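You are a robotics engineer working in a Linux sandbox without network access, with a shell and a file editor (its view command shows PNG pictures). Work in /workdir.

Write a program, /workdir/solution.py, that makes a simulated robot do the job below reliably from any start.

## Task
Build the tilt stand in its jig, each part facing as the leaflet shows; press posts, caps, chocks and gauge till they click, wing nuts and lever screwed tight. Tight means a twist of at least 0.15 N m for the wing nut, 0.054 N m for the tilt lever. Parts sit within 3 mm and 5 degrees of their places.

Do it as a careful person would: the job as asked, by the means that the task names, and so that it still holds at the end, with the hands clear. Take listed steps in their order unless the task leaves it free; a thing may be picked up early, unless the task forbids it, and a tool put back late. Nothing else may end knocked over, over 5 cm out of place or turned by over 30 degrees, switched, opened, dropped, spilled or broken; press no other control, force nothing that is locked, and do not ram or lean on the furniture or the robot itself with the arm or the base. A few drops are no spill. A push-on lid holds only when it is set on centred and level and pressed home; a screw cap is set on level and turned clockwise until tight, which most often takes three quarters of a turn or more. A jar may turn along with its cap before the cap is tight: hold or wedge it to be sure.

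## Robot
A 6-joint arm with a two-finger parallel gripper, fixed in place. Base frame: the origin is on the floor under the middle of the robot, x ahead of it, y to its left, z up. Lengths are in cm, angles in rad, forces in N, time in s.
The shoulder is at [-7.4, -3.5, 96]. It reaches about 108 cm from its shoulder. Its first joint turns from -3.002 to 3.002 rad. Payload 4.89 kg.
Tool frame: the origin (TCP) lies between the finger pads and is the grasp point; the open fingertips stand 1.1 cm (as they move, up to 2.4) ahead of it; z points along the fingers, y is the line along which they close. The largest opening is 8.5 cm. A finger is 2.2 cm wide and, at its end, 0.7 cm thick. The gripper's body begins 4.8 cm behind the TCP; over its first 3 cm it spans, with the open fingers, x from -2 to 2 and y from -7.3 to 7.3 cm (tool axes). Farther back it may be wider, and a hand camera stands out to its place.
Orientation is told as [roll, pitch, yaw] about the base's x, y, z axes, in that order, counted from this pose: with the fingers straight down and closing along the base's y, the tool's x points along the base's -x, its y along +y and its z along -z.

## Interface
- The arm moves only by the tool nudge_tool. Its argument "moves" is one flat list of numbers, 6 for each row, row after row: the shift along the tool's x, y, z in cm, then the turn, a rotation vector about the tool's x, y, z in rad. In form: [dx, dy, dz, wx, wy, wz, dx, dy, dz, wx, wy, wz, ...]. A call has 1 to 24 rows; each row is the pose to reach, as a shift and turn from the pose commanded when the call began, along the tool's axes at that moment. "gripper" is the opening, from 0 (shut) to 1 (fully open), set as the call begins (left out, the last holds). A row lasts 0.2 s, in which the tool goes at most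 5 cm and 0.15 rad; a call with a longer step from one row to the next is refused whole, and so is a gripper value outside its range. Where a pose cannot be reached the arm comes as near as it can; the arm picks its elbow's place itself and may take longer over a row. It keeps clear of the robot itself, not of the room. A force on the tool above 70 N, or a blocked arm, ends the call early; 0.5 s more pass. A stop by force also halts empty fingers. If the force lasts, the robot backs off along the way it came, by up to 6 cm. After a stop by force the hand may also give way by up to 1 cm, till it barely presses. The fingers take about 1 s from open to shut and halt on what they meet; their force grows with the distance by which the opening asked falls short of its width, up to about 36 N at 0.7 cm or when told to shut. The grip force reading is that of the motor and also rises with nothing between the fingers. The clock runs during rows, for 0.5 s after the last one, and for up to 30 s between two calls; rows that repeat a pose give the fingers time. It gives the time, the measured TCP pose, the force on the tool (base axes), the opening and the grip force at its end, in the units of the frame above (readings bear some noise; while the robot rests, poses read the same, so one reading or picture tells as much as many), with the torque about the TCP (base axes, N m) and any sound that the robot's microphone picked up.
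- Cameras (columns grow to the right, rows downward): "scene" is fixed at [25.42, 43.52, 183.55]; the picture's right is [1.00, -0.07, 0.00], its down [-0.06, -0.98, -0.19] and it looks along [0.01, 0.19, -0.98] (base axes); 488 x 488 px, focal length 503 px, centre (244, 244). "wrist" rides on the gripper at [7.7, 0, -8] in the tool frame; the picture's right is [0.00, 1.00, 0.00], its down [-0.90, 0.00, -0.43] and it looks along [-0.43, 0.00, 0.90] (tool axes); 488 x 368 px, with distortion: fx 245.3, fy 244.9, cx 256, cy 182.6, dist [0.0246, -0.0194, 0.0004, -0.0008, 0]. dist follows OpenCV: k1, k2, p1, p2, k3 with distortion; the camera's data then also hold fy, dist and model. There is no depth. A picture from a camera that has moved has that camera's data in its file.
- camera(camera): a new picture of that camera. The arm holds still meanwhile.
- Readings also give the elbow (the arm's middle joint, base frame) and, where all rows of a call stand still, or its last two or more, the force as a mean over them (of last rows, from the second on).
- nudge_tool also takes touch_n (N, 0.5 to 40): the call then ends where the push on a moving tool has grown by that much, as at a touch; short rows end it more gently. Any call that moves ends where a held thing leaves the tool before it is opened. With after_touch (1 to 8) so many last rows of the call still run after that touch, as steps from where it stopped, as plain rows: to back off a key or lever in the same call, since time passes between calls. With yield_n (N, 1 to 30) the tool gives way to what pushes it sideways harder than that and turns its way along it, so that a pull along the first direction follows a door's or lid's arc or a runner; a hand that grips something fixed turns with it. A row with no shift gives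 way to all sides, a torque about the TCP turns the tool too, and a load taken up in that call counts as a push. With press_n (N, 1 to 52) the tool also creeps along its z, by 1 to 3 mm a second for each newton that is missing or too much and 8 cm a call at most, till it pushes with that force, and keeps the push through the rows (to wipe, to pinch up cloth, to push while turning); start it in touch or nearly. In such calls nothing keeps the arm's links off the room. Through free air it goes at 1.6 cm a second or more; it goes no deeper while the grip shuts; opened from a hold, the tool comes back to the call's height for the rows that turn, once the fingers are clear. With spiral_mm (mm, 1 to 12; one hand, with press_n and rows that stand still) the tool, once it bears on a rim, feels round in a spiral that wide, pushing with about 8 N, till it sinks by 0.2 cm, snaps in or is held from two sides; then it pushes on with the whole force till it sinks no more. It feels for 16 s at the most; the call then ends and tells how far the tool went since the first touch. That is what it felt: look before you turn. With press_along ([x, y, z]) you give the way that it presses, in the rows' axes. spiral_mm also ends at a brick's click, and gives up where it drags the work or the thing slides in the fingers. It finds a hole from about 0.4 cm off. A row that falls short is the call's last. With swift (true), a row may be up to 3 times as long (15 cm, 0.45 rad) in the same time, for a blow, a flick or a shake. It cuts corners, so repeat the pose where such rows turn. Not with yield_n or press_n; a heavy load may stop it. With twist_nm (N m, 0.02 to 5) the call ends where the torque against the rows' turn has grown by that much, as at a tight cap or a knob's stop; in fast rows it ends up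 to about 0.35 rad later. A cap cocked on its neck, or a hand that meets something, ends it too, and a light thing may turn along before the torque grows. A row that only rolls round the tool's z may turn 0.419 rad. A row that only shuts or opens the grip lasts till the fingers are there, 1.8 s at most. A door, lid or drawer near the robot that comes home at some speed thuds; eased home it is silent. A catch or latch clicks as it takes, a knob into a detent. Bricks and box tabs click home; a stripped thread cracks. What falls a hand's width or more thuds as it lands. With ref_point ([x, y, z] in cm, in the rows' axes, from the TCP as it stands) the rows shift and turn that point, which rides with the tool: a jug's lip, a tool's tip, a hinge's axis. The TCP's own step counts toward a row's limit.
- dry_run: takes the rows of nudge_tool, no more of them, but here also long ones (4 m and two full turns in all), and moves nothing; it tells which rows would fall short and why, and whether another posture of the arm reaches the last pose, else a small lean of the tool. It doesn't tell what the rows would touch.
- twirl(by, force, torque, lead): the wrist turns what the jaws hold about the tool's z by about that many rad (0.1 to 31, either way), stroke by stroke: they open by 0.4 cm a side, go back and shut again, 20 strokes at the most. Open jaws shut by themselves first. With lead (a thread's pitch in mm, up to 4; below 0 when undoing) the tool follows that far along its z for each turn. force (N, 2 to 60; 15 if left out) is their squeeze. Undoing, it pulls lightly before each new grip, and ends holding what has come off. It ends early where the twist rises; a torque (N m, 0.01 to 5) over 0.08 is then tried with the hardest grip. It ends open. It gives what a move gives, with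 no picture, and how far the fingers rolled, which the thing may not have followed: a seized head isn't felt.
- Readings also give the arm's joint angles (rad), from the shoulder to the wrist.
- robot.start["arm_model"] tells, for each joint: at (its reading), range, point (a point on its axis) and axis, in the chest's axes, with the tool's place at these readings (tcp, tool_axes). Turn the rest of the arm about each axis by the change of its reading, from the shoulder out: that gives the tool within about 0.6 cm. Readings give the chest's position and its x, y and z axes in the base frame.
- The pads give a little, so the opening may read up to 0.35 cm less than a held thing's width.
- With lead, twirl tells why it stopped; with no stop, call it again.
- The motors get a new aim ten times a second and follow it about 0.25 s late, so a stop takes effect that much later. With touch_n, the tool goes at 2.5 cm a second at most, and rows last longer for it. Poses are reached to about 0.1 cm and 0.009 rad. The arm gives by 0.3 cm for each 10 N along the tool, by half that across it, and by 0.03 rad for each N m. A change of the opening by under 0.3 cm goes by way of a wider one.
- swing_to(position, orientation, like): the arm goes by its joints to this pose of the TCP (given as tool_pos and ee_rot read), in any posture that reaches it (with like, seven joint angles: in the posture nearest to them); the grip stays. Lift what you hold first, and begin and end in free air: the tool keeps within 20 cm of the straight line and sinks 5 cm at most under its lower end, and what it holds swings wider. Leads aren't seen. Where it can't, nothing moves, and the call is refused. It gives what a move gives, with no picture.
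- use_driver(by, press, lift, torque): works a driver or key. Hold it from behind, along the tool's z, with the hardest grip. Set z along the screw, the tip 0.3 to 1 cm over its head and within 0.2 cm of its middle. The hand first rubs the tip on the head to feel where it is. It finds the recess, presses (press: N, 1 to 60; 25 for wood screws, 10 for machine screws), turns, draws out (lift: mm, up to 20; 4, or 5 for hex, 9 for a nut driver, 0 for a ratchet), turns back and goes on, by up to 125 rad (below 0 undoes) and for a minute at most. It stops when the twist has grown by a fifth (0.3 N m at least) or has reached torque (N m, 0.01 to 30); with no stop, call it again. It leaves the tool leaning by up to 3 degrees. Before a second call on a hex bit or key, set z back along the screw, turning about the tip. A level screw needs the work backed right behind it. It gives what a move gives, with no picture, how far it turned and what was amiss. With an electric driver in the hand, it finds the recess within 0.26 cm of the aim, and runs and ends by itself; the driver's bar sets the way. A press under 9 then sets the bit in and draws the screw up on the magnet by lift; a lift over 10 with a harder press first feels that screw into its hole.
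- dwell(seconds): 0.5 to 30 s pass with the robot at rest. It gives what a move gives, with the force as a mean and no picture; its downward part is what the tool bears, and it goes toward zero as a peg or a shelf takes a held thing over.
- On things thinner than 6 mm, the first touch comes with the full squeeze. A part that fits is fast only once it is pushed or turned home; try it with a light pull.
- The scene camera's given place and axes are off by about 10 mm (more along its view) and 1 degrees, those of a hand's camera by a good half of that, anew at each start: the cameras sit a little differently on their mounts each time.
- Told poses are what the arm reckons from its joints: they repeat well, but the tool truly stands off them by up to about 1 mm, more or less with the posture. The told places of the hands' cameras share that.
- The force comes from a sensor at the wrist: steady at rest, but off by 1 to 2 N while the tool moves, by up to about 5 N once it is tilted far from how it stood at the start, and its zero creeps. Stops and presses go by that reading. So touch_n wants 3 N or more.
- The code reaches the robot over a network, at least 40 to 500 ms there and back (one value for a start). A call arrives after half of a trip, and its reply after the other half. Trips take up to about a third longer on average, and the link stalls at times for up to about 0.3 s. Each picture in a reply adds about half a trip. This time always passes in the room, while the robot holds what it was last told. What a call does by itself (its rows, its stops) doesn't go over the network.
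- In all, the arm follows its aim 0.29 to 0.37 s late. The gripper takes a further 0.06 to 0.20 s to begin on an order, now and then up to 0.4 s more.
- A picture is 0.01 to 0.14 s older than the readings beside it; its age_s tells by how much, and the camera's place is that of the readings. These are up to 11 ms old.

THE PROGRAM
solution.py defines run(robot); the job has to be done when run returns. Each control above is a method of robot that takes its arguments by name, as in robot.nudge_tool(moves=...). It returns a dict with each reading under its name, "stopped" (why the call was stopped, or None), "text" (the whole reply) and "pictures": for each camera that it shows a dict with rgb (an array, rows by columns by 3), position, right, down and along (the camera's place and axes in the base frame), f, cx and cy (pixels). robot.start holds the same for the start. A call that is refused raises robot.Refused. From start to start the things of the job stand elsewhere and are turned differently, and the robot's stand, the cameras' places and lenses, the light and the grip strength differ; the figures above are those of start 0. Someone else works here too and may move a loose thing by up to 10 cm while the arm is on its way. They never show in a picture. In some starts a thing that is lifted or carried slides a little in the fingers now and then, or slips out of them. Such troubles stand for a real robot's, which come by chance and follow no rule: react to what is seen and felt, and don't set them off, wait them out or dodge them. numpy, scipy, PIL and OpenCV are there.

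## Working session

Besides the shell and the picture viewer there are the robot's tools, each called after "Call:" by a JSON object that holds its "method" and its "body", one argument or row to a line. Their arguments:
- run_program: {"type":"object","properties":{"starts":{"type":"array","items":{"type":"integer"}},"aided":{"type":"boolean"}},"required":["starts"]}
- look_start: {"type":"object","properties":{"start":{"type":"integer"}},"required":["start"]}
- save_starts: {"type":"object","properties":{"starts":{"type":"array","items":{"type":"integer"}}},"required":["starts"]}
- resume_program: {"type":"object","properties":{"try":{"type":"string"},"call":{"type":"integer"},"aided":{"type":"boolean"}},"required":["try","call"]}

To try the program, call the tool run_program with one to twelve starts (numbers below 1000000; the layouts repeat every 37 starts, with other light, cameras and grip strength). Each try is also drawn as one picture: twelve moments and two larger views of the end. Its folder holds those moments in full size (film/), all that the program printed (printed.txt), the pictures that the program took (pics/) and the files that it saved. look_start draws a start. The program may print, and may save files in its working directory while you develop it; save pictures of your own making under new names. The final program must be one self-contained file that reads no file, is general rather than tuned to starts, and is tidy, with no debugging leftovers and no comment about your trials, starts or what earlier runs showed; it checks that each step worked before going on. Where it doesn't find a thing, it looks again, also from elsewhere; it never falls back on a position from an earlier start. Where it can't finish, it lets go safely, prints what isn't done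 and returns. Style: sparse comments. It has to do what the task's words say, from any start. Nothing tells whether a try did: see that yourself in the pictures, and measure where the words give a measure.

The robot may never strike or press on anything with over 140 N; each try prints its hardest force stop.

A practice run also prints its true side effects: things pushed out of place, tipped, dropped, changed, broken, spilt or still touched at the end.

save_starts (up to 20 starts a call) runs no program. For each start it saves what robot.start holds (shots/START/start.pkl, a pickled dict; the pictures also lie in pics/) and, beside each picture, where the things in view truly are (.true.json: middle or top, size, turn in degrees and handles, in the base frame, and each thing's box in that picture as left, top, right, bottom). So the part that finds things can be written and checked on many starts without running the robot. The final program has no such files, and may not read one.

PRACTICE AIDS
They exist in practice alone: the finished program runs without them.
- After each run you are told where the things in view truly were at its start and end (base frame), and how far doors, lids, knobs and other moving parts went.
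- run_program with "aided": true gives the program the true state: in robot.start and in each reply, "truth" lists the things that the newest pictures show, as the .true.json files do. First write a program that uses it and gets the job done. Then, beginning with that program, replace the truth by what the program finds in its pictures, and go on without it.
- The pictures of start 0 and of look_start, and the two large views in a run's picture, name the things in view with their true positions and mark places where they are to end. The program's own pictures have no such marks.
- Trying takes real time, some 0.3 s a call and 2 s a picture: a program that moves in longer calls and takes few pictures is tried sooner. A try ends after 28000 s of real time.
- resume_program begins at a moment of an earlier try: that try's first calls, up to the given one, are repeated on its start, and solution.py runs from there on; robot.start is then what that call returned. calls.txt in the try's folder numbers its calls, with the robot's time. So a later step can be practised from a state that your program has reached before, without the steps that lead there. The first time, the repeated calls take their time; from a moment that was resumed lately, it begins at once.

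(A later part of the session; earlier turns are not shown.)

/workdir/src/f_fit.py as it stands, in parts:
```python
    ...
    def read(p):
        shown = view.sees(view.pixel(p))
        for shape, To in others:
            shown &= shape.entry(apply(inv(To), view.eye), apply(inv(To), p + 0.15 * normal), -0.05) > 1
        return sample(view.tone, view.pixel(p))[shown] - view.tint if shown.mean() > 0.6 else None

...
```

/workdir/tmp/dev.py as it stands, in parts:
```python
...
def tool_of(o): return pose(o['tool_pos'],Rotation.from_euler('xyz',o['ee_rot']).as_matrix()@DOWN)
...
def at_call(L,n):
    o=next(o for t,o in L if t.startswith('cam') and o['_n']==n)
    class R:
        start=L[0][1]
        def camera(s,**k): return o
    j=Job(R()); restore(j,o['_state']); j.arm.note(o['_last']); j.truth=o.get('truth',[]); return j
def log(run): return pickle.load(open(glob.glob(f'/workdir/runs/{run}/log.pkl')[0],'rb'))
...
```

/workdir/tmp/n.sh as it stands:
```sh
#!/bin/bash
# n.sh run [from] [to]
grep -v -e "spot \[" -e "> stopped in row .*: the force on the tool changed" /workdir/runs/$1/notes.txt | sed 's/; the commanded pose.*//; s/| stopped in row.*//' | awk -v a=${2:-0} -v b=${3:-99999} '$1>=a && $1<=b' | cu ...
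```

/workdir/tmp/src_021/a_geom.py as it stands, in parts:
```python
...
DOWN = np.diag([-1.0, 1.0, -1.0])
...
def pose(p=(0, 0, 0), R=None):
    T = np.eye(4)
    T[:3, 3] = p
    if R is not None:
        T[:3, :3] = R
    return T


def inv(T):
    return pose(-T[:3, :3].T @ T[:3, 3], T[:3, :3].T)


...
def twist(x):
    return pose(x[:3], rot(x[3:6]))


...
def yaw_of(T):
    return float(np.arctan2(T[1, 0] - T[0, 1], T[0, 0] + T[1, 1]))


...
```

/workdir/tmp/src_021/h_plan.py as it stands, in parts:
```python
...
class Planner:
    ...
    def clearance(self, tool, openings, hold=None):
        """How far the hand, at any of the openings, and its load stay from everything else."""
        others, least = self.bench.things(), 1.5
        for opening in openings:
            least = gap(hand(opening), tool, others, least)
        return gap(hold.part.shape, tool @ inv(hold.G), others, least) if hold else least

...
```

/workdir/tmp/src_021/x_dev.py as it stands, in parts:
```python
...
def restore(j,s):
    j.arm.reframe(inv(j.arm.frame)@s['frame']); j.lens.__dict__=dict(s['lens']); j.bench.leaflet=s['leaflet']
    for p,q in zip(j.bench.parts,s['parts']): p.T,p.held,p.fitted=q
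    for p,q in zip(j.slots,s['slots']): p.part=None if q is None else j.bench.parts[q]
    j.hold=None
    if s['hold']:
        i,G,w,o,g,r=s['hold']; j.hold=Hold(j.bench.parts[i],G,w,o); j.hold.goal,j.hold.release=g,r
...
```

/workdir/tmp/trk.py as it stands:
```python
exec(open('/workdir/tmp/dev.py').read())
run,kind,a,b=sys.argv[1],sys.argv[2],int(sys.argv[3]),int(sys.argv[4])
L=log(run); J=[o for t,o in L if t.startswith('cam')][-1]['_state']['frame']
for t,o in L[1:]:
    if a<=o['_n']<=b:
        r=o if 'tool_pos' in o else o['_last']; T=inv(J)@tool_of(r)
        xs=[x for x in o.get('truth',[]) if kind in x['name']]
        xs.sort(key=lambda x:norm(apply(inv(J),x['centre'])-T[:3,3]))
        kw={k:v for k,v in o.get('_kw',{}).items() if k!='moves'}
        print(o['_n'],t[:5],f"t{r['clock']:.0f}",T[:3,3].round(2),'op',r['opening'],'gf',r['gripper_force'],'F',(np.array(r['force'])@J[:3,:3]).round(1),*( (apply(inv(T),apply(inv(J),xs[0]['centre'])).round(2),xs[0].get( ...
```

View /workdir/runs/023_start114/film.png

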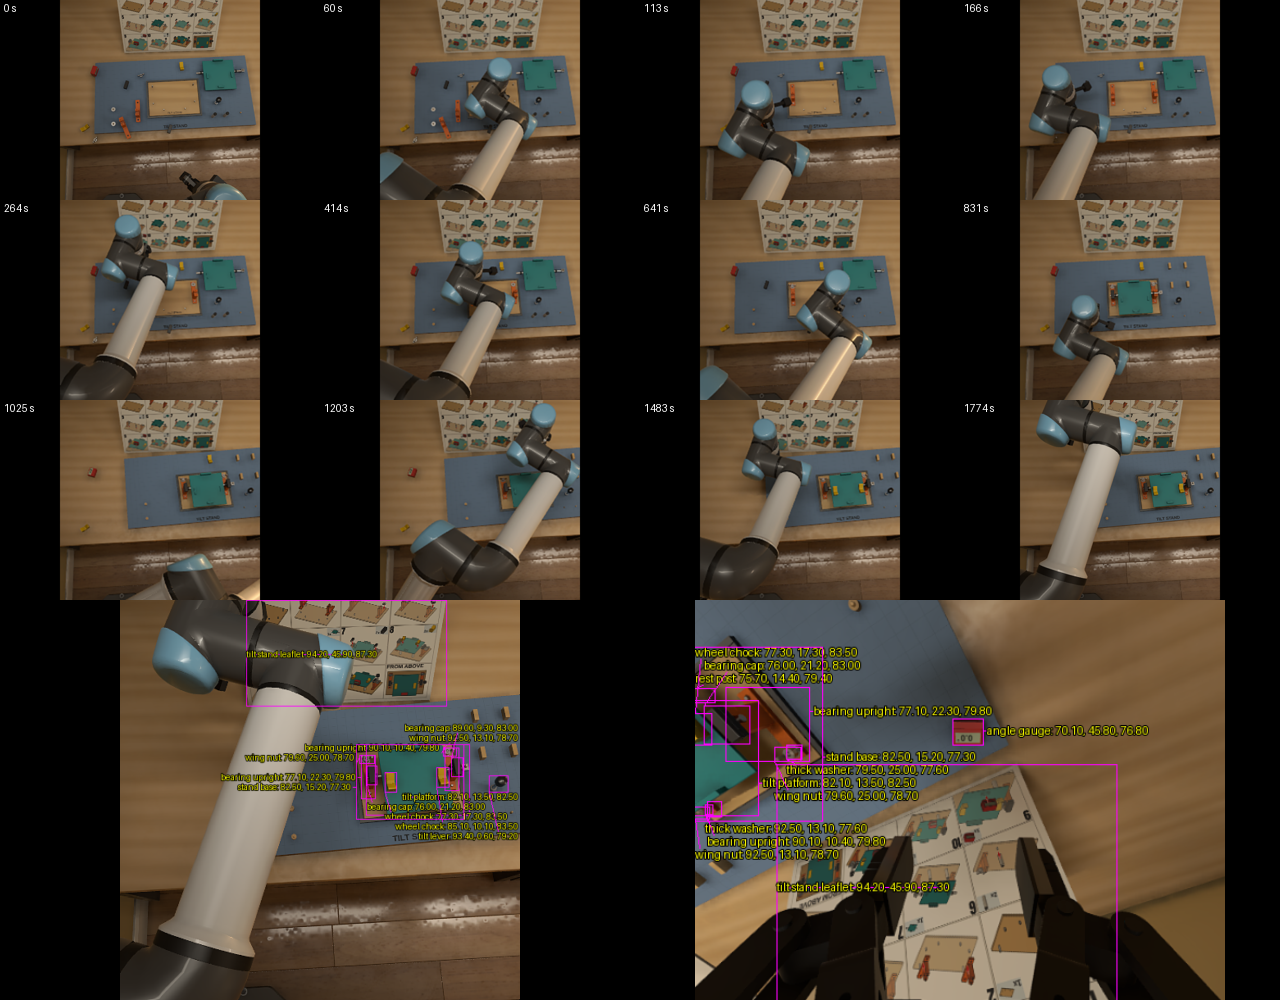

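```bash
cd /workdir && cat > tmp/e.py <<'E'
exec(open('/workdir/tmp/dev.py').read())
L=log('023_start114'); j=at_call(L,444); J=j.arm.frame
by={o['_n']:o for t,o in L[1:]}
st=next(o for t,o in L if t.startswith('cam') and o['_n']==456)['_state']
restore(j,st); hold=j.hold
T0=inv(J)@tool_of(by[453]); print(T0)
for n in (454,455):
    m=np.array(by[n]['_kw']['moves']).reshape(-1,6); T0=inv(J)@tool_of(by[n-1])
    for r in m:
        U=T0@twist(r); print(n,U[:3,3].round(2),round(yaw_of(U@pose(R=DOWN)),2),round(j.plan.clearance(U,[1.4]),2),round(j.plan.clearance(U,[1.4],hold),2))
    print(by[n]['text'][-300:])
E
python3 tmp/e.py
```

```text
[[ 0.964  0.268  0.005 -9.802]
 [ 0.268 -0.963  0.019 -6.969]
 [ 0.01  -0.017 -1.     6.363]
 [ 0.     0.     0.     1.   ]]
454 [-9.8  -6.97  9.86] -2.87 1.49 0.12
454 [-9.8  -6.97 13.36] -2.87 1.5 1.5
454 [-9.32 -6.82 13.36] -3.0 1.5 1.5
454 [-8.85 -6.68 13.36] -3.13 1.5 1.5
454 [-8.37 -6.53 13.36] 3.03 1.5 1.5
454 [-7.89 -6.39 13.36] 2.9 1.5 1.5
454 [-7.42 -6.24 13.36] 2.77 1.5 1.5
454 [-6.94 -6.1  13.36] 2.64 1.5 1.5
454 [-6.46 -5.95 13.36] 2.51 1.5 1.5
454 [-5.99 -5.81 13.36] 2.38 1.5 1.5
454 [-5.51 -5.66 13.36] 2.25 1.5 1.5
454 [-5.03 -5.52 13.36] 2.13 1.5 1.5
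454 [-4.56 -5.37 13.36] 2.0 1.5 1.5
454 [-4.08 -5.23 13.36] 1.87 1.5 1.5
454 [-3.6  -5.08 13.36] 1.74 1.5 1.5
454 [-3.13 -4.94 13.36] 1.61 1.5 1.5
454 [-2.65 -4.79 13.36] 1.49 1.5 1.5
454 [-2.17 -4.65 13.36] 1.36 1.5 1.5
454 [-1.7  -4.5  13.36] 1.23 1.5 1.5
454 [-1.22 -4.35 13.36] 1.1 1.5 1.5
454 [-0.74 -4.21 13.36] 0.97 1.5 1.5
454 [-0.27 -4.06 13.36] 0.85 1.5 1.5
454 [ 0.21 -3.92 13.36] 0.72 1.5 1.5
454 [ 0.69 -3.77 13.36] 0.59 1.5 1.5
g: 1.41
gripper_force: 25.6
joint angles: [0.099, 0.494, 0.0, 1.607, 2.11, 1.566, 0.295]
elbow: [26.01, 2.69, 133.4]
joints allow a turn about the tool's z of: [2.618, -3.316]
chest position: [-0.04, 0.0, 96.03]
chest axes: [[1.0, -0.0001, 0.0003], [0.0001, 1.0, 0.0], [-0.0003, 0.0, 1.0]]
heard: pop
455 [ 0.79 -3.86 13.6 ] 0.46 1.5 1.5
455 [ 1.27 -3.72 13.6 ] 0.34 1.5 1.5
455 [ 1.75 -3.57 13.6 ] 0.21 1.5 1.5
455 [ 2.22 -3.43 13.6 ] 0.08 1.5 1.5
455 [ 2.7  -3.28 13.59] -0.05 1.5 1.5
455 [ 3.18 -3.14 13.59] -0.17 1.5 1.5
455 [ 3.66 -2.99 13.59] -0.3 1.5 1.5
455 [ 4.13 -2.85 13.59] -0.43 1.5 1.5
455 [ 4.61 -2.7  13.59] -0.56 1.5 1.5
455 [ 5.09 -2.56 13.58] -0.68 1.5 1.5
455 [ 5.56 -2.41 13.58] -0.81 1.5 1.5
455 [ 6.04 -2.27 13.58] -0.94 1.5 1.5
455 [ 6.52 -2.12 13.58] -1.06 1.5 1.5
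455 [ 6.99 -1.98 13.58] -1.19 1.5 1.5
455 [ 7.47 -1.83 13.58] -1.32 1.5 1.5
455 [ 7.95 -1.69 13.57] -1.45 1.5 1.5
455 [ 8.42 -1.54 13.57] -1.57 1.5 1.5
455 [ 8.42 -1.54 11.27] -1.57 1.16 1.16
455 [ 8.42 -1.54 11.27] -1.57 1.16 1.16
ng: 1.41
gripper_force: 25.6
joint angles: [0.038, 0.651, 0.0, 1.41, 2.08, 1.58, 2.4]
elbow: [31.68, 1.67, 129.79]
joints allow a turn about the tool's z of: [0.524, -5.411]
chest position: [-0.04, 0.02, 96.03]
chest axes: [[1.0, 0.0, 0.0004], [0.0, 1.0, -0.0002], [-0.0004, 0.0002, 1.0]]
heard: snap
```

```bash
cd /workdir && for f in runs/01[5-9]*/notes.txt runs/02*/notes.txt; do awk -v f=$f '/inspect washer/{w=$0} / plan /{p=$0} /grip washer/{split(p,a,"G \\["); split(a[2],b,"[] ]"); if (b[3]>2.4) {print f, $1, "G",b[1],b[2],b[3], "|",$5,$6,$7,$8,$9,$10,$11; n=1}} n&&/LOST|pick failed|SITS|set down|INJECT/{print "      ->",$3,$4; n=0}' $f; done | paste - - | sed 's/runs.//; s/.notes.txt//'; python3 tmp/trk.py 023_start116 washer 170 184 | cut -c1-150;  python3 tmp/trk.py 022_start101 washer 155 161 | cut -c1-150
```

```text
015_start10 172 G 0 0 2.519 | 1.8 1.64 -0.009 0.191 [1.174 -1.273 3.59]	      -> SITS right
015_start15 215 G 0 0 2.519 | 1.8 1.8 -0.013 0.165 [1.061 0.41 5.98]	      -> SITS right
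015_start16 168 G 0 0 2.519 | 1.8 1.68 0.027 0.183 [-0.289 -0.997 5.61]	      -> SITS right
015_start31 155 G 0 0 2.519 | 1.8 1.79 -0.032 0.197 [-1.42 0.14 4.64]	      -> SITS left
015_start31 188 G 0 0 2.519 | 1.8 1.76 0.023 0.185 [-1.73 -0.39 5.64]	      -> SITS right
015_start32 169 G 0 0 2.519 | 1.8 1.68 0.007 0.149 [0.001 -0.96 3.31]	      -> SITS right
018_start68 157 G 0 0 2.519 | 1.8 1.76 0.046 0.162 [0.002 -1.4 3.61]	      -> SITS right
019_start22 171 G 0 0 2.519 | 1.8 1.76 0.073 0.15 [-1.704 -0.898 5.52]	      -> SITS right
019_start3 207 G 0 0 2.519 | 1.8 1.68 0.008 0.18 [-0.198 -0.523 6.75]	      -> SITS left
019_start3 240 G 0 0 2.519 | 1.8 1.64 0.04 0.178 [-0.629 -0.545 6.59]	      -> SITS right
022_start100 176 G 0 0 2.519 | 1.8 1.8 0.008 0.175 [-0.74 -0.26 4.7]	      -> SITS right
022_start101 160 G 0 0 2.519 | 1.8 0 0.006 0.11 [-1.096 0.262 6.62]	      -> pick failed
022_start101 187 G -0.076 -0.044 2.55 | 1.8 0 0.038 0.057 [-1.763 -2.735 9.04]	      -> pick failed
022_start101 205 G 0 0 2.519 | 1.8 1.76 0.002 0.082 [-1.012 -1.802 7.63]	      -> SITS right
022_start103 173 G 0 0 2.519 | 1.8 1.81 -0.008 0.208 [1.676 0.375 4.47]	      -> set down
022_start103 222 G 0 0 2.519 | 1.8 1.73 -0.01 0.166 [1.365 0.12 5.54]	      -> SITS right
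022_start105 160 G 0 0 2.519 | 1.8 1.76 -0.025 0.217 [-0.249 -0.84 6.29]	      -> set down
022_start105 187 G 0.4 -0 2.519 | 1.8 1.68 0.035 0.178 [-0.19 0.13 4.99]	      -> SITS left
022_start105 217 G 0 0 2.519 | 1.8 1.64 -0.015 0.166 [0.05 -0.66 4.64]	      -> SITS right
022_start107 253 G 0 0 2.519 | 1.8 1.76 -0.022 0.164 [-0.043 -0.863 5.13]	      -> SITS right
022_start110 186 G -0.087 0 2.55 | 1.8 1.78 0.083 0.124 [-0.473 -0.927 4.77]	      -> LOST washer
022_start111 177 G 0 0 2.519 | 1.8 1.76 -0.01 0.147 [-1.94 -0.489 5.15]	      -> SITS right
023_start112 177 G 0 0 2.519 | 1.8 1.64 0.035 0.122 [0.353 0.877 3.43]	      -> SITS right
023_start116 179 G 0 0 2.519 | 1.8 1.63 0.01 0.054 [0.071 -1.174 5.13]	      -> LOST washer
023_start121 161 G 0 0 2.519 | 1.8 1.79 0.055 0.078 [0.269 -1.796 3.42]	      -> SITS right
023_start123 159 G 0 0 2.519 | 1.8 1.76 0.013 0.17 [1.191 -2.088 5.64]	      -> SITS right
170 nudge t264 [-3.76 -1.17  3.38] op 2.99 gf 0.1 F [ 0.1 -0.1  0.5] [ 0.03 -0.04  2.4 ] 180 {'touch_n': 5} 
171 nudge t265 [-3.77 -1.19  3.29] op 2.99 gf 0.0 F [-0.1  0.1  1. ] [ 0.02 -0.02  2.31] 180 {} 
172 nudge t266 [-3.77 -1.19  3.28] op 2.99 gf 0.0 F [0.  0.1 0.9] [ 0.03 -0.03  2.3 ] 180 {} 
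173 nudge t267 [-3.77 -1.19  3.38] op 2.99 gf 0.1 F [0.4 0.4 0.6] [ 0.01 -0.01  2.4 ] 180 {} 
174 nudge t268 [-3.79 -1.21  3.38] op 2.99 gf 0.0 F [ 0.6 -0.1  0.5] [ 0.01 -0.01  2.4 ] 180 {} 
175 nudge t269 [-3.77 -1.19  3.32] op 2.41 gf 0.0 F [ 0.1 -0.  -0. ] [ 0.03 -0.03  2.34] 180 {'gripper': 0.2823529411764706} 
176 nudge t271 [-3.77 -1.19  3.27] op 2.41 gf 0.1 F [-0.1 -0.2  0.3] [ 0.03 -0.03  2.29] 180 {'touch_n': 3} stopped in row 5: the force on the tool 
177 nudge t272 [-3.78 -1.17  3.28] op 2.41 gf 0.6 F [-0.1 -0.4  4.2] [ 0.01 -0.04  2.3 ] 180 {'press_n': 3, 'press_along': [0.003999989333035783, -0.0
178 nudge t273 [-3.78 -1.19  3.3 ] op 1.67 gf 2.2 F [-0.1 -1.6  5.6] [ 0.01 -0.03  2.32] 180 {'gripper': 0.18823529411764706} 
179 nudge t275 [-3.78 -1.19  3.31] op 1.63 gf 35.6 F [-0.  -0.8  5.2] [ 0.01 -0.03  2.33] 180 {'gripper': 0.0} 
180 nudge t277 [-3.73 -1.21  5.62] op 1.63 gf 35.7 F [ 0.1  0.4 -0.6] [-0.01 -0.07  2.24] 180 {'touch_n': 15} 
181 nudge t280 [8.84 5.22 6.69] op 0.0 gf 29.3 F [ 0.1  0.4 -0.4] [-5.35 -2.3   6.57] 0 {} stopped in row 14: the held thing left t
182 dwell t282 [8.84 5.24 6.7 ] op 0.0 gf 29.2 F [0.  0.4 0.2] [-5.33 -2.32  6.58] 0 {'seconds': 1.0} 
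183 nudge t283 [ 8.86  5.25 13.96] op 0.0 gf 28.7 F [ 0.4 -0.8 -0. ] [-5.34 -2.3  13.85] 0 {} 
184 nudge t286 [11.88  5.48 14.86] op 8.53 gf 0.1 F [ 0.1 -0.1  0.1] [ 2.62 -3.01 14.67] 0 {'swift': True, 'gripper': 1.0} 
155 nudge t291 [-5.29 -0.16  3.4 ] op 3.0 gf 0.1 F [-0.1 -0.5 -0.2] [ 0.08 -0.06  2.48] 0 {} 
156 nudge t293 [-5.29 -0.15  3.39] op 2.42 gf 0.1 F [ 0.3 -0.4 -0.4] [ 0.07 -0.06  2.47] 0 {'gripper': 0.2823529411764706} 
157 nudge t295 [-5.3  -0.17  3.32] op 2.42 gf 0.1 F [ 0.4 -0.8 -0.3] [ 0.08 -0.08  2.4 ] 0 {'touch_n': 3} stopped in row 6: the force on the tool 
158 nudge t296 [-5.31 -0.17  3.31] op 2.38 gf 0.1 F [-0.3 -2.   4.1] [ 0.08 -0.06  2.39] 0 {'press_n': 3, 'press_along': [-0.013999542670134191, -0.02
159 nudge t297 [-5.32 -0.06  3.32] op 1.72 gf 5.3 F [-0.1  1.   4. ] [ 0.09 -0.08  2.4 ] 0 {'gripper': 0.18823529411764706} 
160 nudge t299 [-5.32 -0.16  3.54] op 0.0 gf 30.9 F [0.  0.4 1.5] [0.14 0.58 2.54] 0 {'gripper': 0.0} stopped in row 1: the held thing left th
161 nudge t301 [-5.32 -0.18  3.54] op 3.0 gf 0.1 F [-0.1 -0.1 -0.7] [0.07 0.77 2.64] 0 {'gripper': 0.35294117647058826} 
```

```bash
cd /workdir && W=150 tmp/n.sh 023_start114 760 980 | grep -v "> "; W=150 tmp/n.sh 023_start117 60 200; W=150 tmp/n.sh 023_start117 430 460
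```

```text
762 t1430 inspect gauge 77 0.77 15 [-29.938 14.084 0.987] 1.571
762 t1430 plan False 3.78 4.98 4.98 value -13.532 slant 0 0 G [0 -1.761 1.45] to [-30.562 12.642 0.99] 1.571
764 t1436 last look [0.005 0.001 -0.039 0.001 -0.008 -0] 85 97
773 t1451 grip gauge 3.78 3.81 0.003 -0.034 [0.175 0.517 -0.05]
776 t1454 feel 53 0.74 [0.011 -0.001 -0.008 -0.004 -0.007 -0]
778 t1458 set down 0.056 [0.44 0.408 0.2]
786 t1469 inspect gauge 87 0.82 15 [-29.95 14.029 0.987] 1.571
786 t1469 plan False 3.78 4.98 4.98 value -15.532 slant 0 0 G [0 -1.761 1.45] to [-30.575 12.647 0.99] 1.571
788 t1475 last look [-0.031 0.017 -0.049 0.002 -0.004 -0.001] 86 96
796 t1487 grip gauge 3.78 3.81 -0.045 0.052 [0.27 0.223 -0.57]
798 t1490 INJECT gauge [-30.021 14.033 4.516]
802 t1497 LOST gauge 0 [-30.021 14.047 8.466]
815 t1517 inspect gauge 77 0.79 15 [-29.99 13.698 0.945] 1.599
815 t1517 plan False 3.78 4.98 4.98 value -17.532 slant 0.029 0.029 G [0 -1.761 1.45] to [-30.614 12.665 1.076] 1.599
817 t1520 last look [-0.03 0.042 0.015 0.01 0.003 -0.001] 77 97
825 t1533 grip gauge 3.78 3.81 -0.038 -0.019 [0.346 -0.02 -0.68]
828 t1536 feel 57 0.78 [0.027 0.048 -0.003 0.01 -0.004 -0.001]
832 t1544 set down 0.01 [0.309 0.696 -0.2]
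840 t1555 inspect gauge 80 0.79 15 [-30.032 14.028 0.988] 1.571
840 t1555 plan False 3.78 4.98 4.98 value -19.532 slant 0 0 G [0 -1.761 1.45] to [-30.625 12.67 0.99] 1.571
842 t1560 last look [0.012 0.013 -0.022 0.002 -0 0] 87 97
847 t1569 grip gauge 3.78 3.81 -0.004 -0.014 [0.002 -0.149 -0.31]
850 t1572 feel 51 0.73 [0.013 0.005 -0.016 -0.001 -0.005 -0.002]
852 t1577 set down -0.006 [-0.204 0.22 -0.3]
860 t1588 inspect gauge 82 0.8 15 [-29.906 14.037 0.987] 1.571
860 t1588 plan False 3.78 4.98 4.98 value -21.532 slant 0 0 G [0 -1.761 1.45] to [-30.644 12.679 0.99] 1.571
862 t1593 last look [-0.019 0.033 -0.036 0.004 -0.009 -0] 86 97
870 t1606 grip gauge 3.78 3.81 -0.048 -0.042 [-0.018 0.093 -0.73]
873 t1610 feel 53 0.74 [0.011 -0.035 0.004 -0.006 -0.002 0.002]
875 t1614 set down 0.019 [0.136 -0.147 0.1]
883 t1625 inspect gauge 81 0.78 15 [-29.944 14.02 0.986] 1.571
883 t1625 plan False 3.78 4.98 4.98 value -23.532 slant 0 0 G [0 -1.761 1.45] to [-30.661 12.687 0.99] 1.571
885 t1630 last look [-0.014 0.037 -0.03 0.005 -0.003 -0.001] 83 97
892 t1643 grip gauge 3.78 3.81 -0.018 0.006 [0.208 0.275 -0.55]
895 t1646 feel 55 0.75 [0.017 -0.014 -0.023 -0.004 -0.004 0.002]
897 t1651 set down 0.008 [0.361 0.199 0.3]
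905 t1662 inspect gauge 78 0.79 15 [-29.97 14.022 0.989] 1.571
905 t1662 plan False 3.78 4.98 4.98 value -25.532 slant 0 0 G [0 -1.761 1.45] to [-30.676 12.694 0.99] 1.571
907 t1667 last look [0.008 0.02 -0.037 0.003 -0.004 -0] 87 97
915 t1680 grip gauge 3.78 3.81 0.009 -0.001 [0.175 -0.247 -0.88]
918 t1683 feel 47 0.69 [-0.01 -0.045 0.003 -0.005 -0.004 0.001]
920 t1688 set down 0.012 [0.424 -0.016 0.3]
928 t1699 inspect gauge 83 0.8 15 [-29.907 14.038 0.987] 1.571
928 t1699 plan False 3.78 4.98 4.98 value -27.532 slant 0 0 G [0 -1.761 1.45] to [-30.679 12.696 0.99] 1.571
930 t1704 last look [0.008 0.019 -0.024 0.004 -0.007 -0.001] 85 97
941 t1721 grip gauge 3.78 3.81 -0.032 0.092 [0.287 0.308 -0.74]
944 t1725 feel 53 0.74 [-0.012 0.024 -0.022 -0.004 -0.006 0.001]
946 t1729 set down 0.006 [0.094 0.633 -0.3]
954 t1740 inspect gauge 78 0.8 15 [-29.983 14.034 0.952] 1.56
954 t1740 plan False 3.78 4.98 4.98 value -29.532 slant 0.015 0.015 G [0 -1.761 1.45] to [-30.7 12.707 1.01] 1.56
956 t1746 last look [0.002 0.037 -0.024 -0 -0.01 -0.001] 85 97
963 t1757 grip gauge 3.78 3.81 -0.024 0.004 [0.034 0.154 -0.69]
966 t1761 feel 55 0.76 [0.035 0.057 -0.017 -0.018 -0.007 -0.002]
970 t1768 set down -0.05 [0.586 0.544 -0.1]
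972 t1772 Traceback (most recent call last):
66 t107 inspect upright 290 0.82 inf [-8.789 1.62 3.907] 0.001
66 t107 IN PLACE upright
72 t114 inspect upright 371 0.84 inf [-14.778 10.505 3.098] 0.001
72 t114 plan True 1.4 2.6 2.6 value 0.255 slant 0.001 0 G [0 -0 6.218] to [8.85 0 0.9] 0
74 t117 last look [-0.007 0.005 -0.007 0.002 0.002 0.001] 171 199
82 t128 grip upright 1.4 1.41 -0.038 -0.059 [0.537 -0.099 -0.15]
84 t136    > stopped in row 24: the held thing left the tool
85 t137 LOST upright 0 [6.932 0.967 10.714]
98 t155 inspect upright 403 0.85 inf [6.949 1.621 5.148] 0.274
98 t155 plan True 1.4 2.6 2.6 value 0.225 slant 0.274 0 G [0 -0 6.218] to [8.85 0 0.9] 0
100 t158 last look [-0.012 0 0.021 0.002 0.002 0.002] 171 205
108 t169 grip upright 1.4 1.41 0.081 -0.073 [0.977 1.343 -1.11]
110 t172 INJECT upright [8.876 -0.031 10.244]
114 t178 LOST upright 0 [8.912 -0.01 14.164]
127 t196 inspect upright 323 0.84 inf [8.831 1.155 5.217] 0.147
127 t196 plan True 1.4 2.6 2.6 value 0.246 slant 0.147 0 G [0 -0 6.218] to [8.85 0 0.9] 0
129 t198 last look [-0.012 -0.004 0.01 0.003 0.002 0.001] 175 201
136 t208 grip upright 1.4 1.41 0.022 -0.012 [0.46 1.025 -0.5]
139 t211 feel 98 0.79 [-0.008 0.009 0.033 -0.001 0 0.005]
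139 t211 host [0.055 0.001 0.048 0.001 0.001 -0.003] 210 328
144 t220 down 0 0.743 2.04 [-0.141 0 0.3] [0.047 -0.071]
146 t221 feel 98 0.79 [-0.028 -0.026 -0.026 0.002 0.001 0.003]
146 t221 host [0.168 -0.055 0.175 0 -0 -0.004] 239 313
151 t230 down 1 0.583 2.04 [-0.212 -0.071 0.7] [0.025 0.038]
153 t232 feel 97 0.79 [-0.032 0.002 0.041 -0 0.001 -0.002]
153 t232 host [0.05 -0.022 0.09 0.001 0.001 -0.005] 212 313
158 t241 down 2 0.726 2.04 [0.283 -0.283 0.4] [0.04 0.024]
160 t242 feel 98 0.8 [0.031 0.021 -0.005 0 -0.001 0.004]
160 t242 host [0.039 0.005 0.091 0.001 0.001 -0.005] 208 312
165 t249 down 3 1.77 2.04 [0.495 0.212 1] [-0.052 0.016]
166 t250 PUT BACK right upright
168 t252 feel 98 0.79 [0.01 -0.016 0.005 -0.001 0.001 -0.004]
173 t259 set down 0.084 [0.495 0.636 -1.3]
187 t277 inspect upright 376 0.85 inf [8.799 1.155 5.314] 0.151
187 t277 plan True 1.4 2.6 2.6 value 0.246 slant 0.151 0 G [0 -0 6.218] to [8.85 0 0.9] 0
189 t280 last look [-0.014 -0.015 0.015 0.001 0.001 0.001] 167 194
197 t290 grip upright 1.4 1.41 -0.023 0.03 [0.785 0.7 -0.17]
200 t294 feel 102 0.77 [0.036 0.003 0.025 -0.003 -0.014 0.01]
200 t294 host [-0.056 0.007 0.034 0.001 0.001 -0.001] 299 323
431 t670 set down 0.028 [0.069 -2.475 2.7]
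439 t682 inspect nut 125 0.83 inf [-18.312 9.997 0.948] 0
439 t682 plan True 0.4 2.6 2.6 value -0.231 slant 0 0 G [-0 0 3.599] to [8.85 5.2 1.97] 0
441 t684 last look [-0.003 0.006 -0 -0 -0 0.011] 66 76
450 t696 grip nut 0.4 0.42 -0.048 -0.064 [-0.283 -0.212 0.17]
452 t702    > stopped in row 16: the held thing left the tool
453 t703 LOST nut 0 [-10.133 8.528 10.544]
```

```bash
cd /workdir && wc -l src/*.py && cat build.sh && cat src/a_geom.py src/b_parts.py
```

```text
   209 src/a_geom.py
   112 src/b_parts.py
   143 src/c_view.py
   149 src/d_arm.py
    75 src/e_jig.py
   302 src/f_fit.py
   192 src/g_bench.py
   299 src/h_plan.py
   152 src/i_eyes.py
   151 src/j_hands.py
   316 src/k_job.py
    48 src/x_dev.py
    19 src/y_data.py
     5 src/y_dev.py
    33 src/y_exp.py
    24 src/y_inj.py
    10 src/y_res.py
  2239 total
#!/bin/bash
cd /workdir
if [ "$1" = final ]; then cat src/[a-w]_*.py | grep -v '#dbg$' > solution.py; else cat src/[a-w]_*.py src/x_dev.py ${1:-src/y_dev.py} > solution.py; fi
python3 -m py_compile solution.py; date
"""Builds the tilt stand: finds the parts with the cameras, sets them upright and fits them in the leaflet's order.

Lengths are in cm. Poses are 4 x 4 matrices. The jig frame lies on the board under the middle of the
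stand's base, x to the right and y towards the leaflet.
"""
import collections
import functools
import itertools

import cv2
import numpy as np
from scipy import ndimage, sparse
from scipy.spatial import ConvexHull
from scipy.spatial.transform import Rotation

PI = np.pi
EX, EY, EZ = np.eye(3)
DOWN = np.diag([-1.0, 1.0, -1.0])


def say(*a, **k): pass #dbg
# ---------------------------------------------------------------- geometry

def rot(v):
    return cv2.Rodrigues(np.asarray(v, float))[0]


def rotvec(R):
    return Rotation.from_matrix(R[:3, :3]).as_rotvec()


def rz(a):
    return rot([0, 0, a])


def pose(p=(0, 0, 0), R=None):
    T = np.eye(4)
    T[:3, 3] = p
    if R is not None:
        T[:3, :3] = R
    return T


def inv(T):
    return pose(-T[:3, :3].T @ T[:3, 3], T[:3, :3].T)


def apply(T, p):
    return np.asarray(p, float) @ T[:3, :3].T + T[:3, 3]


def shifted(T, d):
    return pose(T[:3, 3] + d, T[:3, :3])


def twist(x):
    return pose(x[:3], rot(x[3:6]))


def untwist(T):
    return np.r_[T[:3, 3], rotvec(T)]


def norm(v):
    return float(np.linalg.norm(v))


def unit(v):
    v = np.asarray(v, float)
    return v / (np.linalg.norm(v, axis=-1, keepdims=True) + 1e-12)


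def cross(a, b):
    return np.array([a[1] * b[2] - a[2] * b[1], a[2] * b[0] - a[0] * b[2], a[0] * b[1] - a[1] * b[0]])


def wrap(a):
    return (a + PI) % (2 * PI) - PI


def yaw_of(T):
    return float(np.arctan2(T[1, 0] - T[0, 1], T[0, 0] + T[1, 1]))


def tilt_of(T):
    return float(np.arccos(np.clip(T[2, 2], -1, 1)))


def turn_to(a, b):
    """The smallest rotation that takes direction a to b."""
    axis = cross(a, b)
    return rot(unit(axis) * np.arctan2(norm(axis), np.dot(a, b)))


def level(T):
    return pose(T[:3, 3], turn_to(T[:3, 2], EZ) @ T[:3, :3])


# ---------------------------------------------------------------- shapes

class Solid:
    """A convex piece of a shape."""

    def __init__(self, corners, tag='', outline_only=False):
        corners = np.asarray(corners, float)
        hull = ConvexHull(corners)
        keep = np.unique(np.round(hull.equations, 5) + 0.0, axis=0, return_index=True)[1]
        self.planes = hull.equations[keep]
        self.corners = corners[hull.vertices]
        self.tag = tag
        self.edges = []
        on = np.abs(self.corners @ self.planes[:, :3].T + self.planes[:, 3]) < 1e-4
        shared = on.T.astype(int) @ on.astype(int)
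        for i, j in zip(*np.nonzero(np.triu(shared, 1) >= 2)):
            a, b = self.corners[on[:, i] & on[:, j]][:2]
            n, m = self.planes[i, :3], self.planes[j, :3]
            self.edges.append((a, b, n, m, outline_only or n @ m > 0.93))

    def depth(self, points):
        """Signed distance to the surface, negative inside; a little short near corners."""
        return (points @ self.planes[:, :3].T + self.planes[:, 3]).max(-1)


def box(x, y, z, tag=''):
    spans = [(-s, s) if np.isscalar(s) else s for s in (x, y, z)]
    return Solid(list(itertools.product(*spans)), tag)


def prism(profile, axis, span, tag='', **kw):
    return Solid([np.insert(np.array(p, float), axis, s) for p in profile for s in span], tag, **kw)


def lathe(profile, at=(0, 0), axis=2, tag='', sides=20, **kw):
    """A convex body of revolution from (radius, height) pairs."""
    turn = np.arange(sides) * 2 * PI / sides
    return Solid([np.insert([at[0] + r * np.cos(a), at[1] + r * np.sin(a)], axis, h)
                  for r, h in profile for a in turn], tag, **kw)


def rod(r, span, at=(0, 0), axis=2, tag=''):
    return lathe([(r, span[0]), (r, span[1])], at, axis, tag)


def loop(points, normal, tag='mark'):
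    """Edges drawn on a face: the rim of a hole, a slot or a display."""
    points, normal = np.asarray(points, float), np.asarray(normal, float)
    return [(a, b, normal, normal, False, tag) for a, b in zip(points, np.roll(points, -1, 0))]


def ring(r, at, z, up=1, tag='mark'):
    turn = np.arange(16) * PI / 8
    return loop(np.c_[at[0] + r * np.cos(turn), at[1] + r * np.sin(turn), np.full(16, z)], up * EZ, tag)


class Shape:
    """Convex pieces, with points along their edges for matching against pictures."""

    def __init__(self, solids, marks=(), step=0.2):
        self.solids = solids
        self.corners = np.vstack([s.corners for s in solids])
        self.lo, self.hi = self.corners.min(0), self.corners.max(0)
        self.centre = (self.lo + self.hi) / 2
        self.radius = np.linalg.norm(self.corners - self.centre, axis=1).max()
        self.planes = np.vstack([s.planes for s in solids])
        self.starts = np.cumsum([0] + [len(s.planes) for s in solids])[:-1]
        edges = [e + (s.tag,) for s in solids for e in s.edges] + list(marks)
        rows, tags = [], []
        for a, b, n, m, smooth, tag in edges:
            length = norm(b - a)
            count = max(1, round(length / step))
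            for t in (np.arange(count) + 0.5) / count:
                rows.append(np.r_[a + (b - a) * t, (b - a) / length, n, m, smooth, length / count])
                tags.append(tag)
        rows, tags = np.array(rows), np.array(tags)
        point, n, m = rows[:, :3], rows[:, 6:9], rows[:, 9:12]
        # where two pieces meet flush there is no edge
        flush = np.zeros(len(rows), bool)
        for a, b in ((n, m), (m, n)):
            out = unit(a - b * (a * b).sum(1, keepdims=True))
            flush |= (self.depth(point + 0.02 * out - 0.004 * b) < 0) & (self.depth(point + 0.02 * out + 0.004 * b) > 0)
        flush &= (n * m).sum(1) < 0.999
        keep = ~flush & (self.depth(point) > -0.005)
        rows, self.tags = rows[keep], tags[keep]
        self.point, self.tangent, self.n, self.m = rows[:, :3], rows[:, 3:6], rows[:, 6:9], rows[:, 9:12]
        self.smooth, self.length = rows[:, 12] > 0, rows[:, 13]
        points = np.vstack([self.corners, self.point])
        self.hull = points[np.unique(np.floor(points / step), axis=0, return_index=True)[1]]

    def depth(self, points):
        d = points @ self.planes[:, :3].T + self.planes[:, 3]
        return np.maximum.reduceat(d, self.starts, axis=-1).min(-1)

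    def entry(self, eye, points, shrink=0.0):
        """The fraction of the way from eye to each point at which the shape is hit; inf for a miss."""
        at_eye = (self.planes[:, :3] @ eye + self.planes[:, 3] + shrink).astype(np.float32)
        slope = (points - eye).astype(np.float32) @ self.planes[:, :3].T.astype(np.float32)
        slope[np.abs(slope) < 1e-7] = 1e-7
        t = -at_eye / slope
        enter = np.maximum.reduceat(np.where(slope < 0, t, 0), self.starts, axis=1)
        leave = np.minimum.reduceat(np.where(slope > 0, t, np.inf), self.starts, axis=1)
        return np.where(enter < leave, enter, np.inf).min(1)

    def visible(self, eye):
        """Indices of the edge points seen from eye, and which of them lie on the outline."""
        to_eye = eye - self.point
        a, b = (to_eye * self.n).sum(1) > 0, (to_eye * self.m).sum(1) > 0
        idx = np.nonzero(np.where(self.smooth, a != b, a | b))[0]
        hit = self.entry(eye, self.point[idx], 0.012)
        return idx[hit > 1], ((a != b)[idx] & np.isinf(hit))[hit > 1]


# ---------------------------------------------------------------- the kit

SIDES = (-1, 1)
HERE = np.eye(4)
TABLE, BASE_TOP, SOLE, FOOT, FORK, AXLE, DECK = -1.8, 0.8, 0.9, 0.77, 5.6, 5.96, 0.8
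BEARING_X, STUD_Y, PIN_Y, POST_AT = 8.85, 5.2, -2.3, (4.53, -5.2)
BOARD_X, BOARD_Y = (-34, 34), (-13.5, 18.5)


def rectangle(x, y, z):
    return [(-x, -y, z), (x, -y, z), (x, y, z), (-x, y, z)]


def rounded(x, y, h, r):
    """A block with rounded top edges, as a block whose top is drawn in by as much."""
    return Solid(rectangle(x, y, 0) + rectangle(x, y, h - 3 * r) + rectangle(x - 0.3 * r, y - 0.3 * r, h - 0.2 * r))


BOARD = Shape(
    [box(BOARD_X, BOARD_Y, (TABLE, 0), 'board')]
    + [box(11.6, (s * 7.6, s * 8.4), (0, 0.78), 'rim') for s in SIDES]
    + [box((s * 10.8, s * 11.6), 7.6, (0, 0.78), 'rim') for s in SIDES], step=0.4)

BASE = Shape(
    [box(10.7, 7.5, (0, BASE_TOP), 'base')]
    + [rod(0.29, (BASE_TOP, top), (s * x, y), tag='pin') for s in SIDES
       for x, y, top in ((BEARING_X, STUD_Y, 2.95), (BEARING_X, PIN_Y, 1.8), (*POST_AT, 1.77))], step=0.2)

SHAPES = {
    'upright': Shape(
        [box(0.9, (-3.2, 6.4), (0, FOOT), 'foot'), box(0.7, 1.4, (FOOT, 4.58))]
        + [box(0.7, (s * 0.44, s * 1.4), (4.58, FORK)) for s in SIDES]
        + [lathe([(0.23, FORK), (0.23, 6.0), (0.13, 6.2)], (0, s), sides=12, outline_only=True) for s in SIDES],
        [e for y in (PIN_Y, STUD_Y) for e in ring(0.33, (0, y), FOOT) + ring(0.33, (0, y), 0, -1)], 0.2),
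    'washer': Shape([rod(0.9, (0, 0.3))], ring(0.32, (0, 0), 0.3) + ring(0.32, (0, 0), 0, -1), 0.15),
    'nut': Shape(
        [rod(0.7, (0, 1.0))]
        + [prism([(s * x, z) for x, z in ((0.6, 0.25), (1.3, 0.65), (1.6, 1.1), (1.6, 1.57), (1.3, 1.9), (0.9, 1.9), (0.55, 1))],
                 1, (-0.2, 0.2)) for s in SIDES],
        ring(0.32, (0, 0), 1.0) + ring(0.32, (0, 0), 0, -1), 0.15),
    'post': Shape([rod(0.645, (0, 5.38))], step=0.15),
    'platform': Shape(
        [box(6.78, (-8.39, 5.19), (0.41, DECK), 'plate'), box(2.2, (4.62, 5.19), (DECK, 2.25), 'handle'),
         box(1.3, (-7.51, -6.89), (DECK, 1.48), 'rib'), rod(0.4, (-9.8, 10.0), axis=0, tag='steel'),
         box((10.0, 11.4), 0.7, (-0.7, 0.67), 'steel'), rod(0.26, (0.67, 1.73), (10.7, 0), tag='steel')]
        + [box((s * 4.99, s * 5.59), (-3.26, -0.74), (DECK, 1.45), 'rib') for s in SIDES]
        + [rod(0.68, (s * 7.44, s * 8.03), axis=0, tag='steel') for s in SIDES], step=0.3),
    'cap': Shape([rounded(0.69, 1.79, 1.38, 0.12)], step=0.15),
    'chock': Shape(
        [box(0.8, 0.3, (0, 0.9))]
        + [prism([(s * 1.75, 0), (s * 0.3, 0), (s * 0.3, 0.9), (s * 1.75, 1.75)], 0, (-0.8, 0.8)) for s in SIDES],
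        loop(rectangle(0.41, 1.36, 0), -EZ), 0.15),
    'gauge': Shape([rounded(1.89, 0.99, 2.97, 0.15)], step=0.15),
    'lever': Shape(
        [rod(0.65, (0, 1.1)), rod(0.39, (1.1, 4.62)),
         lathe([(0.45, 4.62), (1.07, 4.91), (1.11, 5.7), (0.99, 6.52), (0.44, 6.78)], outline_only=True)], step=0.15),
}

TABLE_TOP = Shape([box(80, (-18.5, 60), (TABLE - 4, TABLE), 'table')], step=200)
LEAFLET = Shape([box(21, (0, 30), (-0.5, 0), 'leaflet')], step=1.0)
LEAFLET_LEAN = 1.0
WALLS = Shape([box((59, 99), (-19, 60), (TABLE, 12)), box((-99, -62), (-19, 60), (TABLE, 60)), box(99, (44, 60), (TABLE, 60))], step=200)
# where the jig offers parts on pegs
HOMES = {'washer': [(-25.8, -10, 0.9), (-25.8, -3.8, 0.9)], 'post': [(16, -9, 0), (21, -9, 0)], 'lever': [(27, -9, 0)]}
HOLDERS = Shape(
    [box((x - 0.5, x + 0.5), (y - 1.35, y + 1.35), (0, 1.8)) for x in (17, 24) for y in (4.5, 13.7)]
    + [lathe([(0.62, 0), (0.62, z)], (x, y), sides=8, outline_only=True) for x, y, z in HOMES['washer']]
    + [lathe([(0.25, 0), (0.25, 1.2)], (x, y), sides=6, outline_only=True) for at in HOMES.values() for x, y, _ in at], step=0.4)
KIT = ['platform', 'upright', 'upright', 'gauge', 'chock', 'chock', 'washer', 'washer', 'post', 'post', 'lever', 'cap', 'cap', 'nut', 'nut']
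ROUND = ('washer', 'post', 'lever')
HALF_TURNS = [np.diag(d).astype(float) for d in ((1, 1, 1), (-1, -1, 1), (1, -1, -1), (-1, 1, -1))]
# turns that leave a part's outline as it is
LOOKALIKE = {'upright': HALF_TURNS[:1], 'platform': HALF_TURNS[:1], 'nut': HALF_TURNS[:2], 'chock': HALF_TURNS[:2],
             'gauge': HALF_TURNS, 'cap': HALF_TURNS + [rot(EY * PI / 2) @ R for R in HALF_TURNS],
             'washer': HALF_TURNS[::2], 'post': HALF_TURNS[::2], 'lever': HALF_TURNS[:1]}
CAMERA_AT, CAMERA_AXIS = np.array([7.7, 0, -8]), np.array([-0.431, 0, 0.902])


def ground(x, y):
    board = (abs(x) < BOARD_X[1]) & (y > BOARD_Y[0]) & (y < BOARD_Y[1])
    return np.where((abs(x) < 11.6) & (abs(y) < 8.4), BASE_TOP, np.where(board, 0.0, TABLE))


def reach_of_tips(opening):
    """How far the fingertips stand ahead of the TCP."""
    return np.sqrt(5.715 ** 2 - (opening / 2 - 0.55) ** 2) - 3.245


def hand(opening):
    return hand_shape(round(opening * 5) / 5, True)


def fingers(opening):
    return hand_shape(round(opening * 10) / 10, False)


@functools.lru_cache(None)
def hand_shape(opening, whole):
    h, t = opening / 2, reach_of_tips(opening)
    swing = np.arctan2(h - 0.55, t + 3.245) + 0.88

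    def link(a, b):
        return [np.add(p, 0.6 * rz(u)[:2, 0]) for p in (a, b) for u in np.arange(4) * PI / 2]

    finger = [([(h, t), (h + 0.7, t), (h + 0.7, t - 3.75), (h, t - 3.75)], 1.1, 'pad'),
              ([(h + 0.7, t - 0.3), (h + 1.35, t - 1.6), (h + 3, t - 4.7), (h + 2.6, t - 5.7), (h + 0.2, t - 4.6)], 0.75, 'finger'),
              (link((1.27, -7.7), (h + 0.72, t - 4.45)), 1.95, 'finger'),
              (link((h + 2.6, t - 5.1), (3.06 + 3.15 * np.sin(swing), -8.35 + 3.15 * np.cos(swing))), 1.35, 'finger')]
    return Shape([prism(np.array(profile) * (s, 1), 0, (-width, width), tag) for s in SIDES for profile, width, tag in finger]
                 + [box(1.95, 4, (-9, -6.4))] + [box(3.75, 4.2, (-9.5, -7.6)), box(4.8, 4.8, (-16, -9.5)), box((3.75, 10.6), 2.4, (-12, -7.3))] * whole, step=0.35)
```

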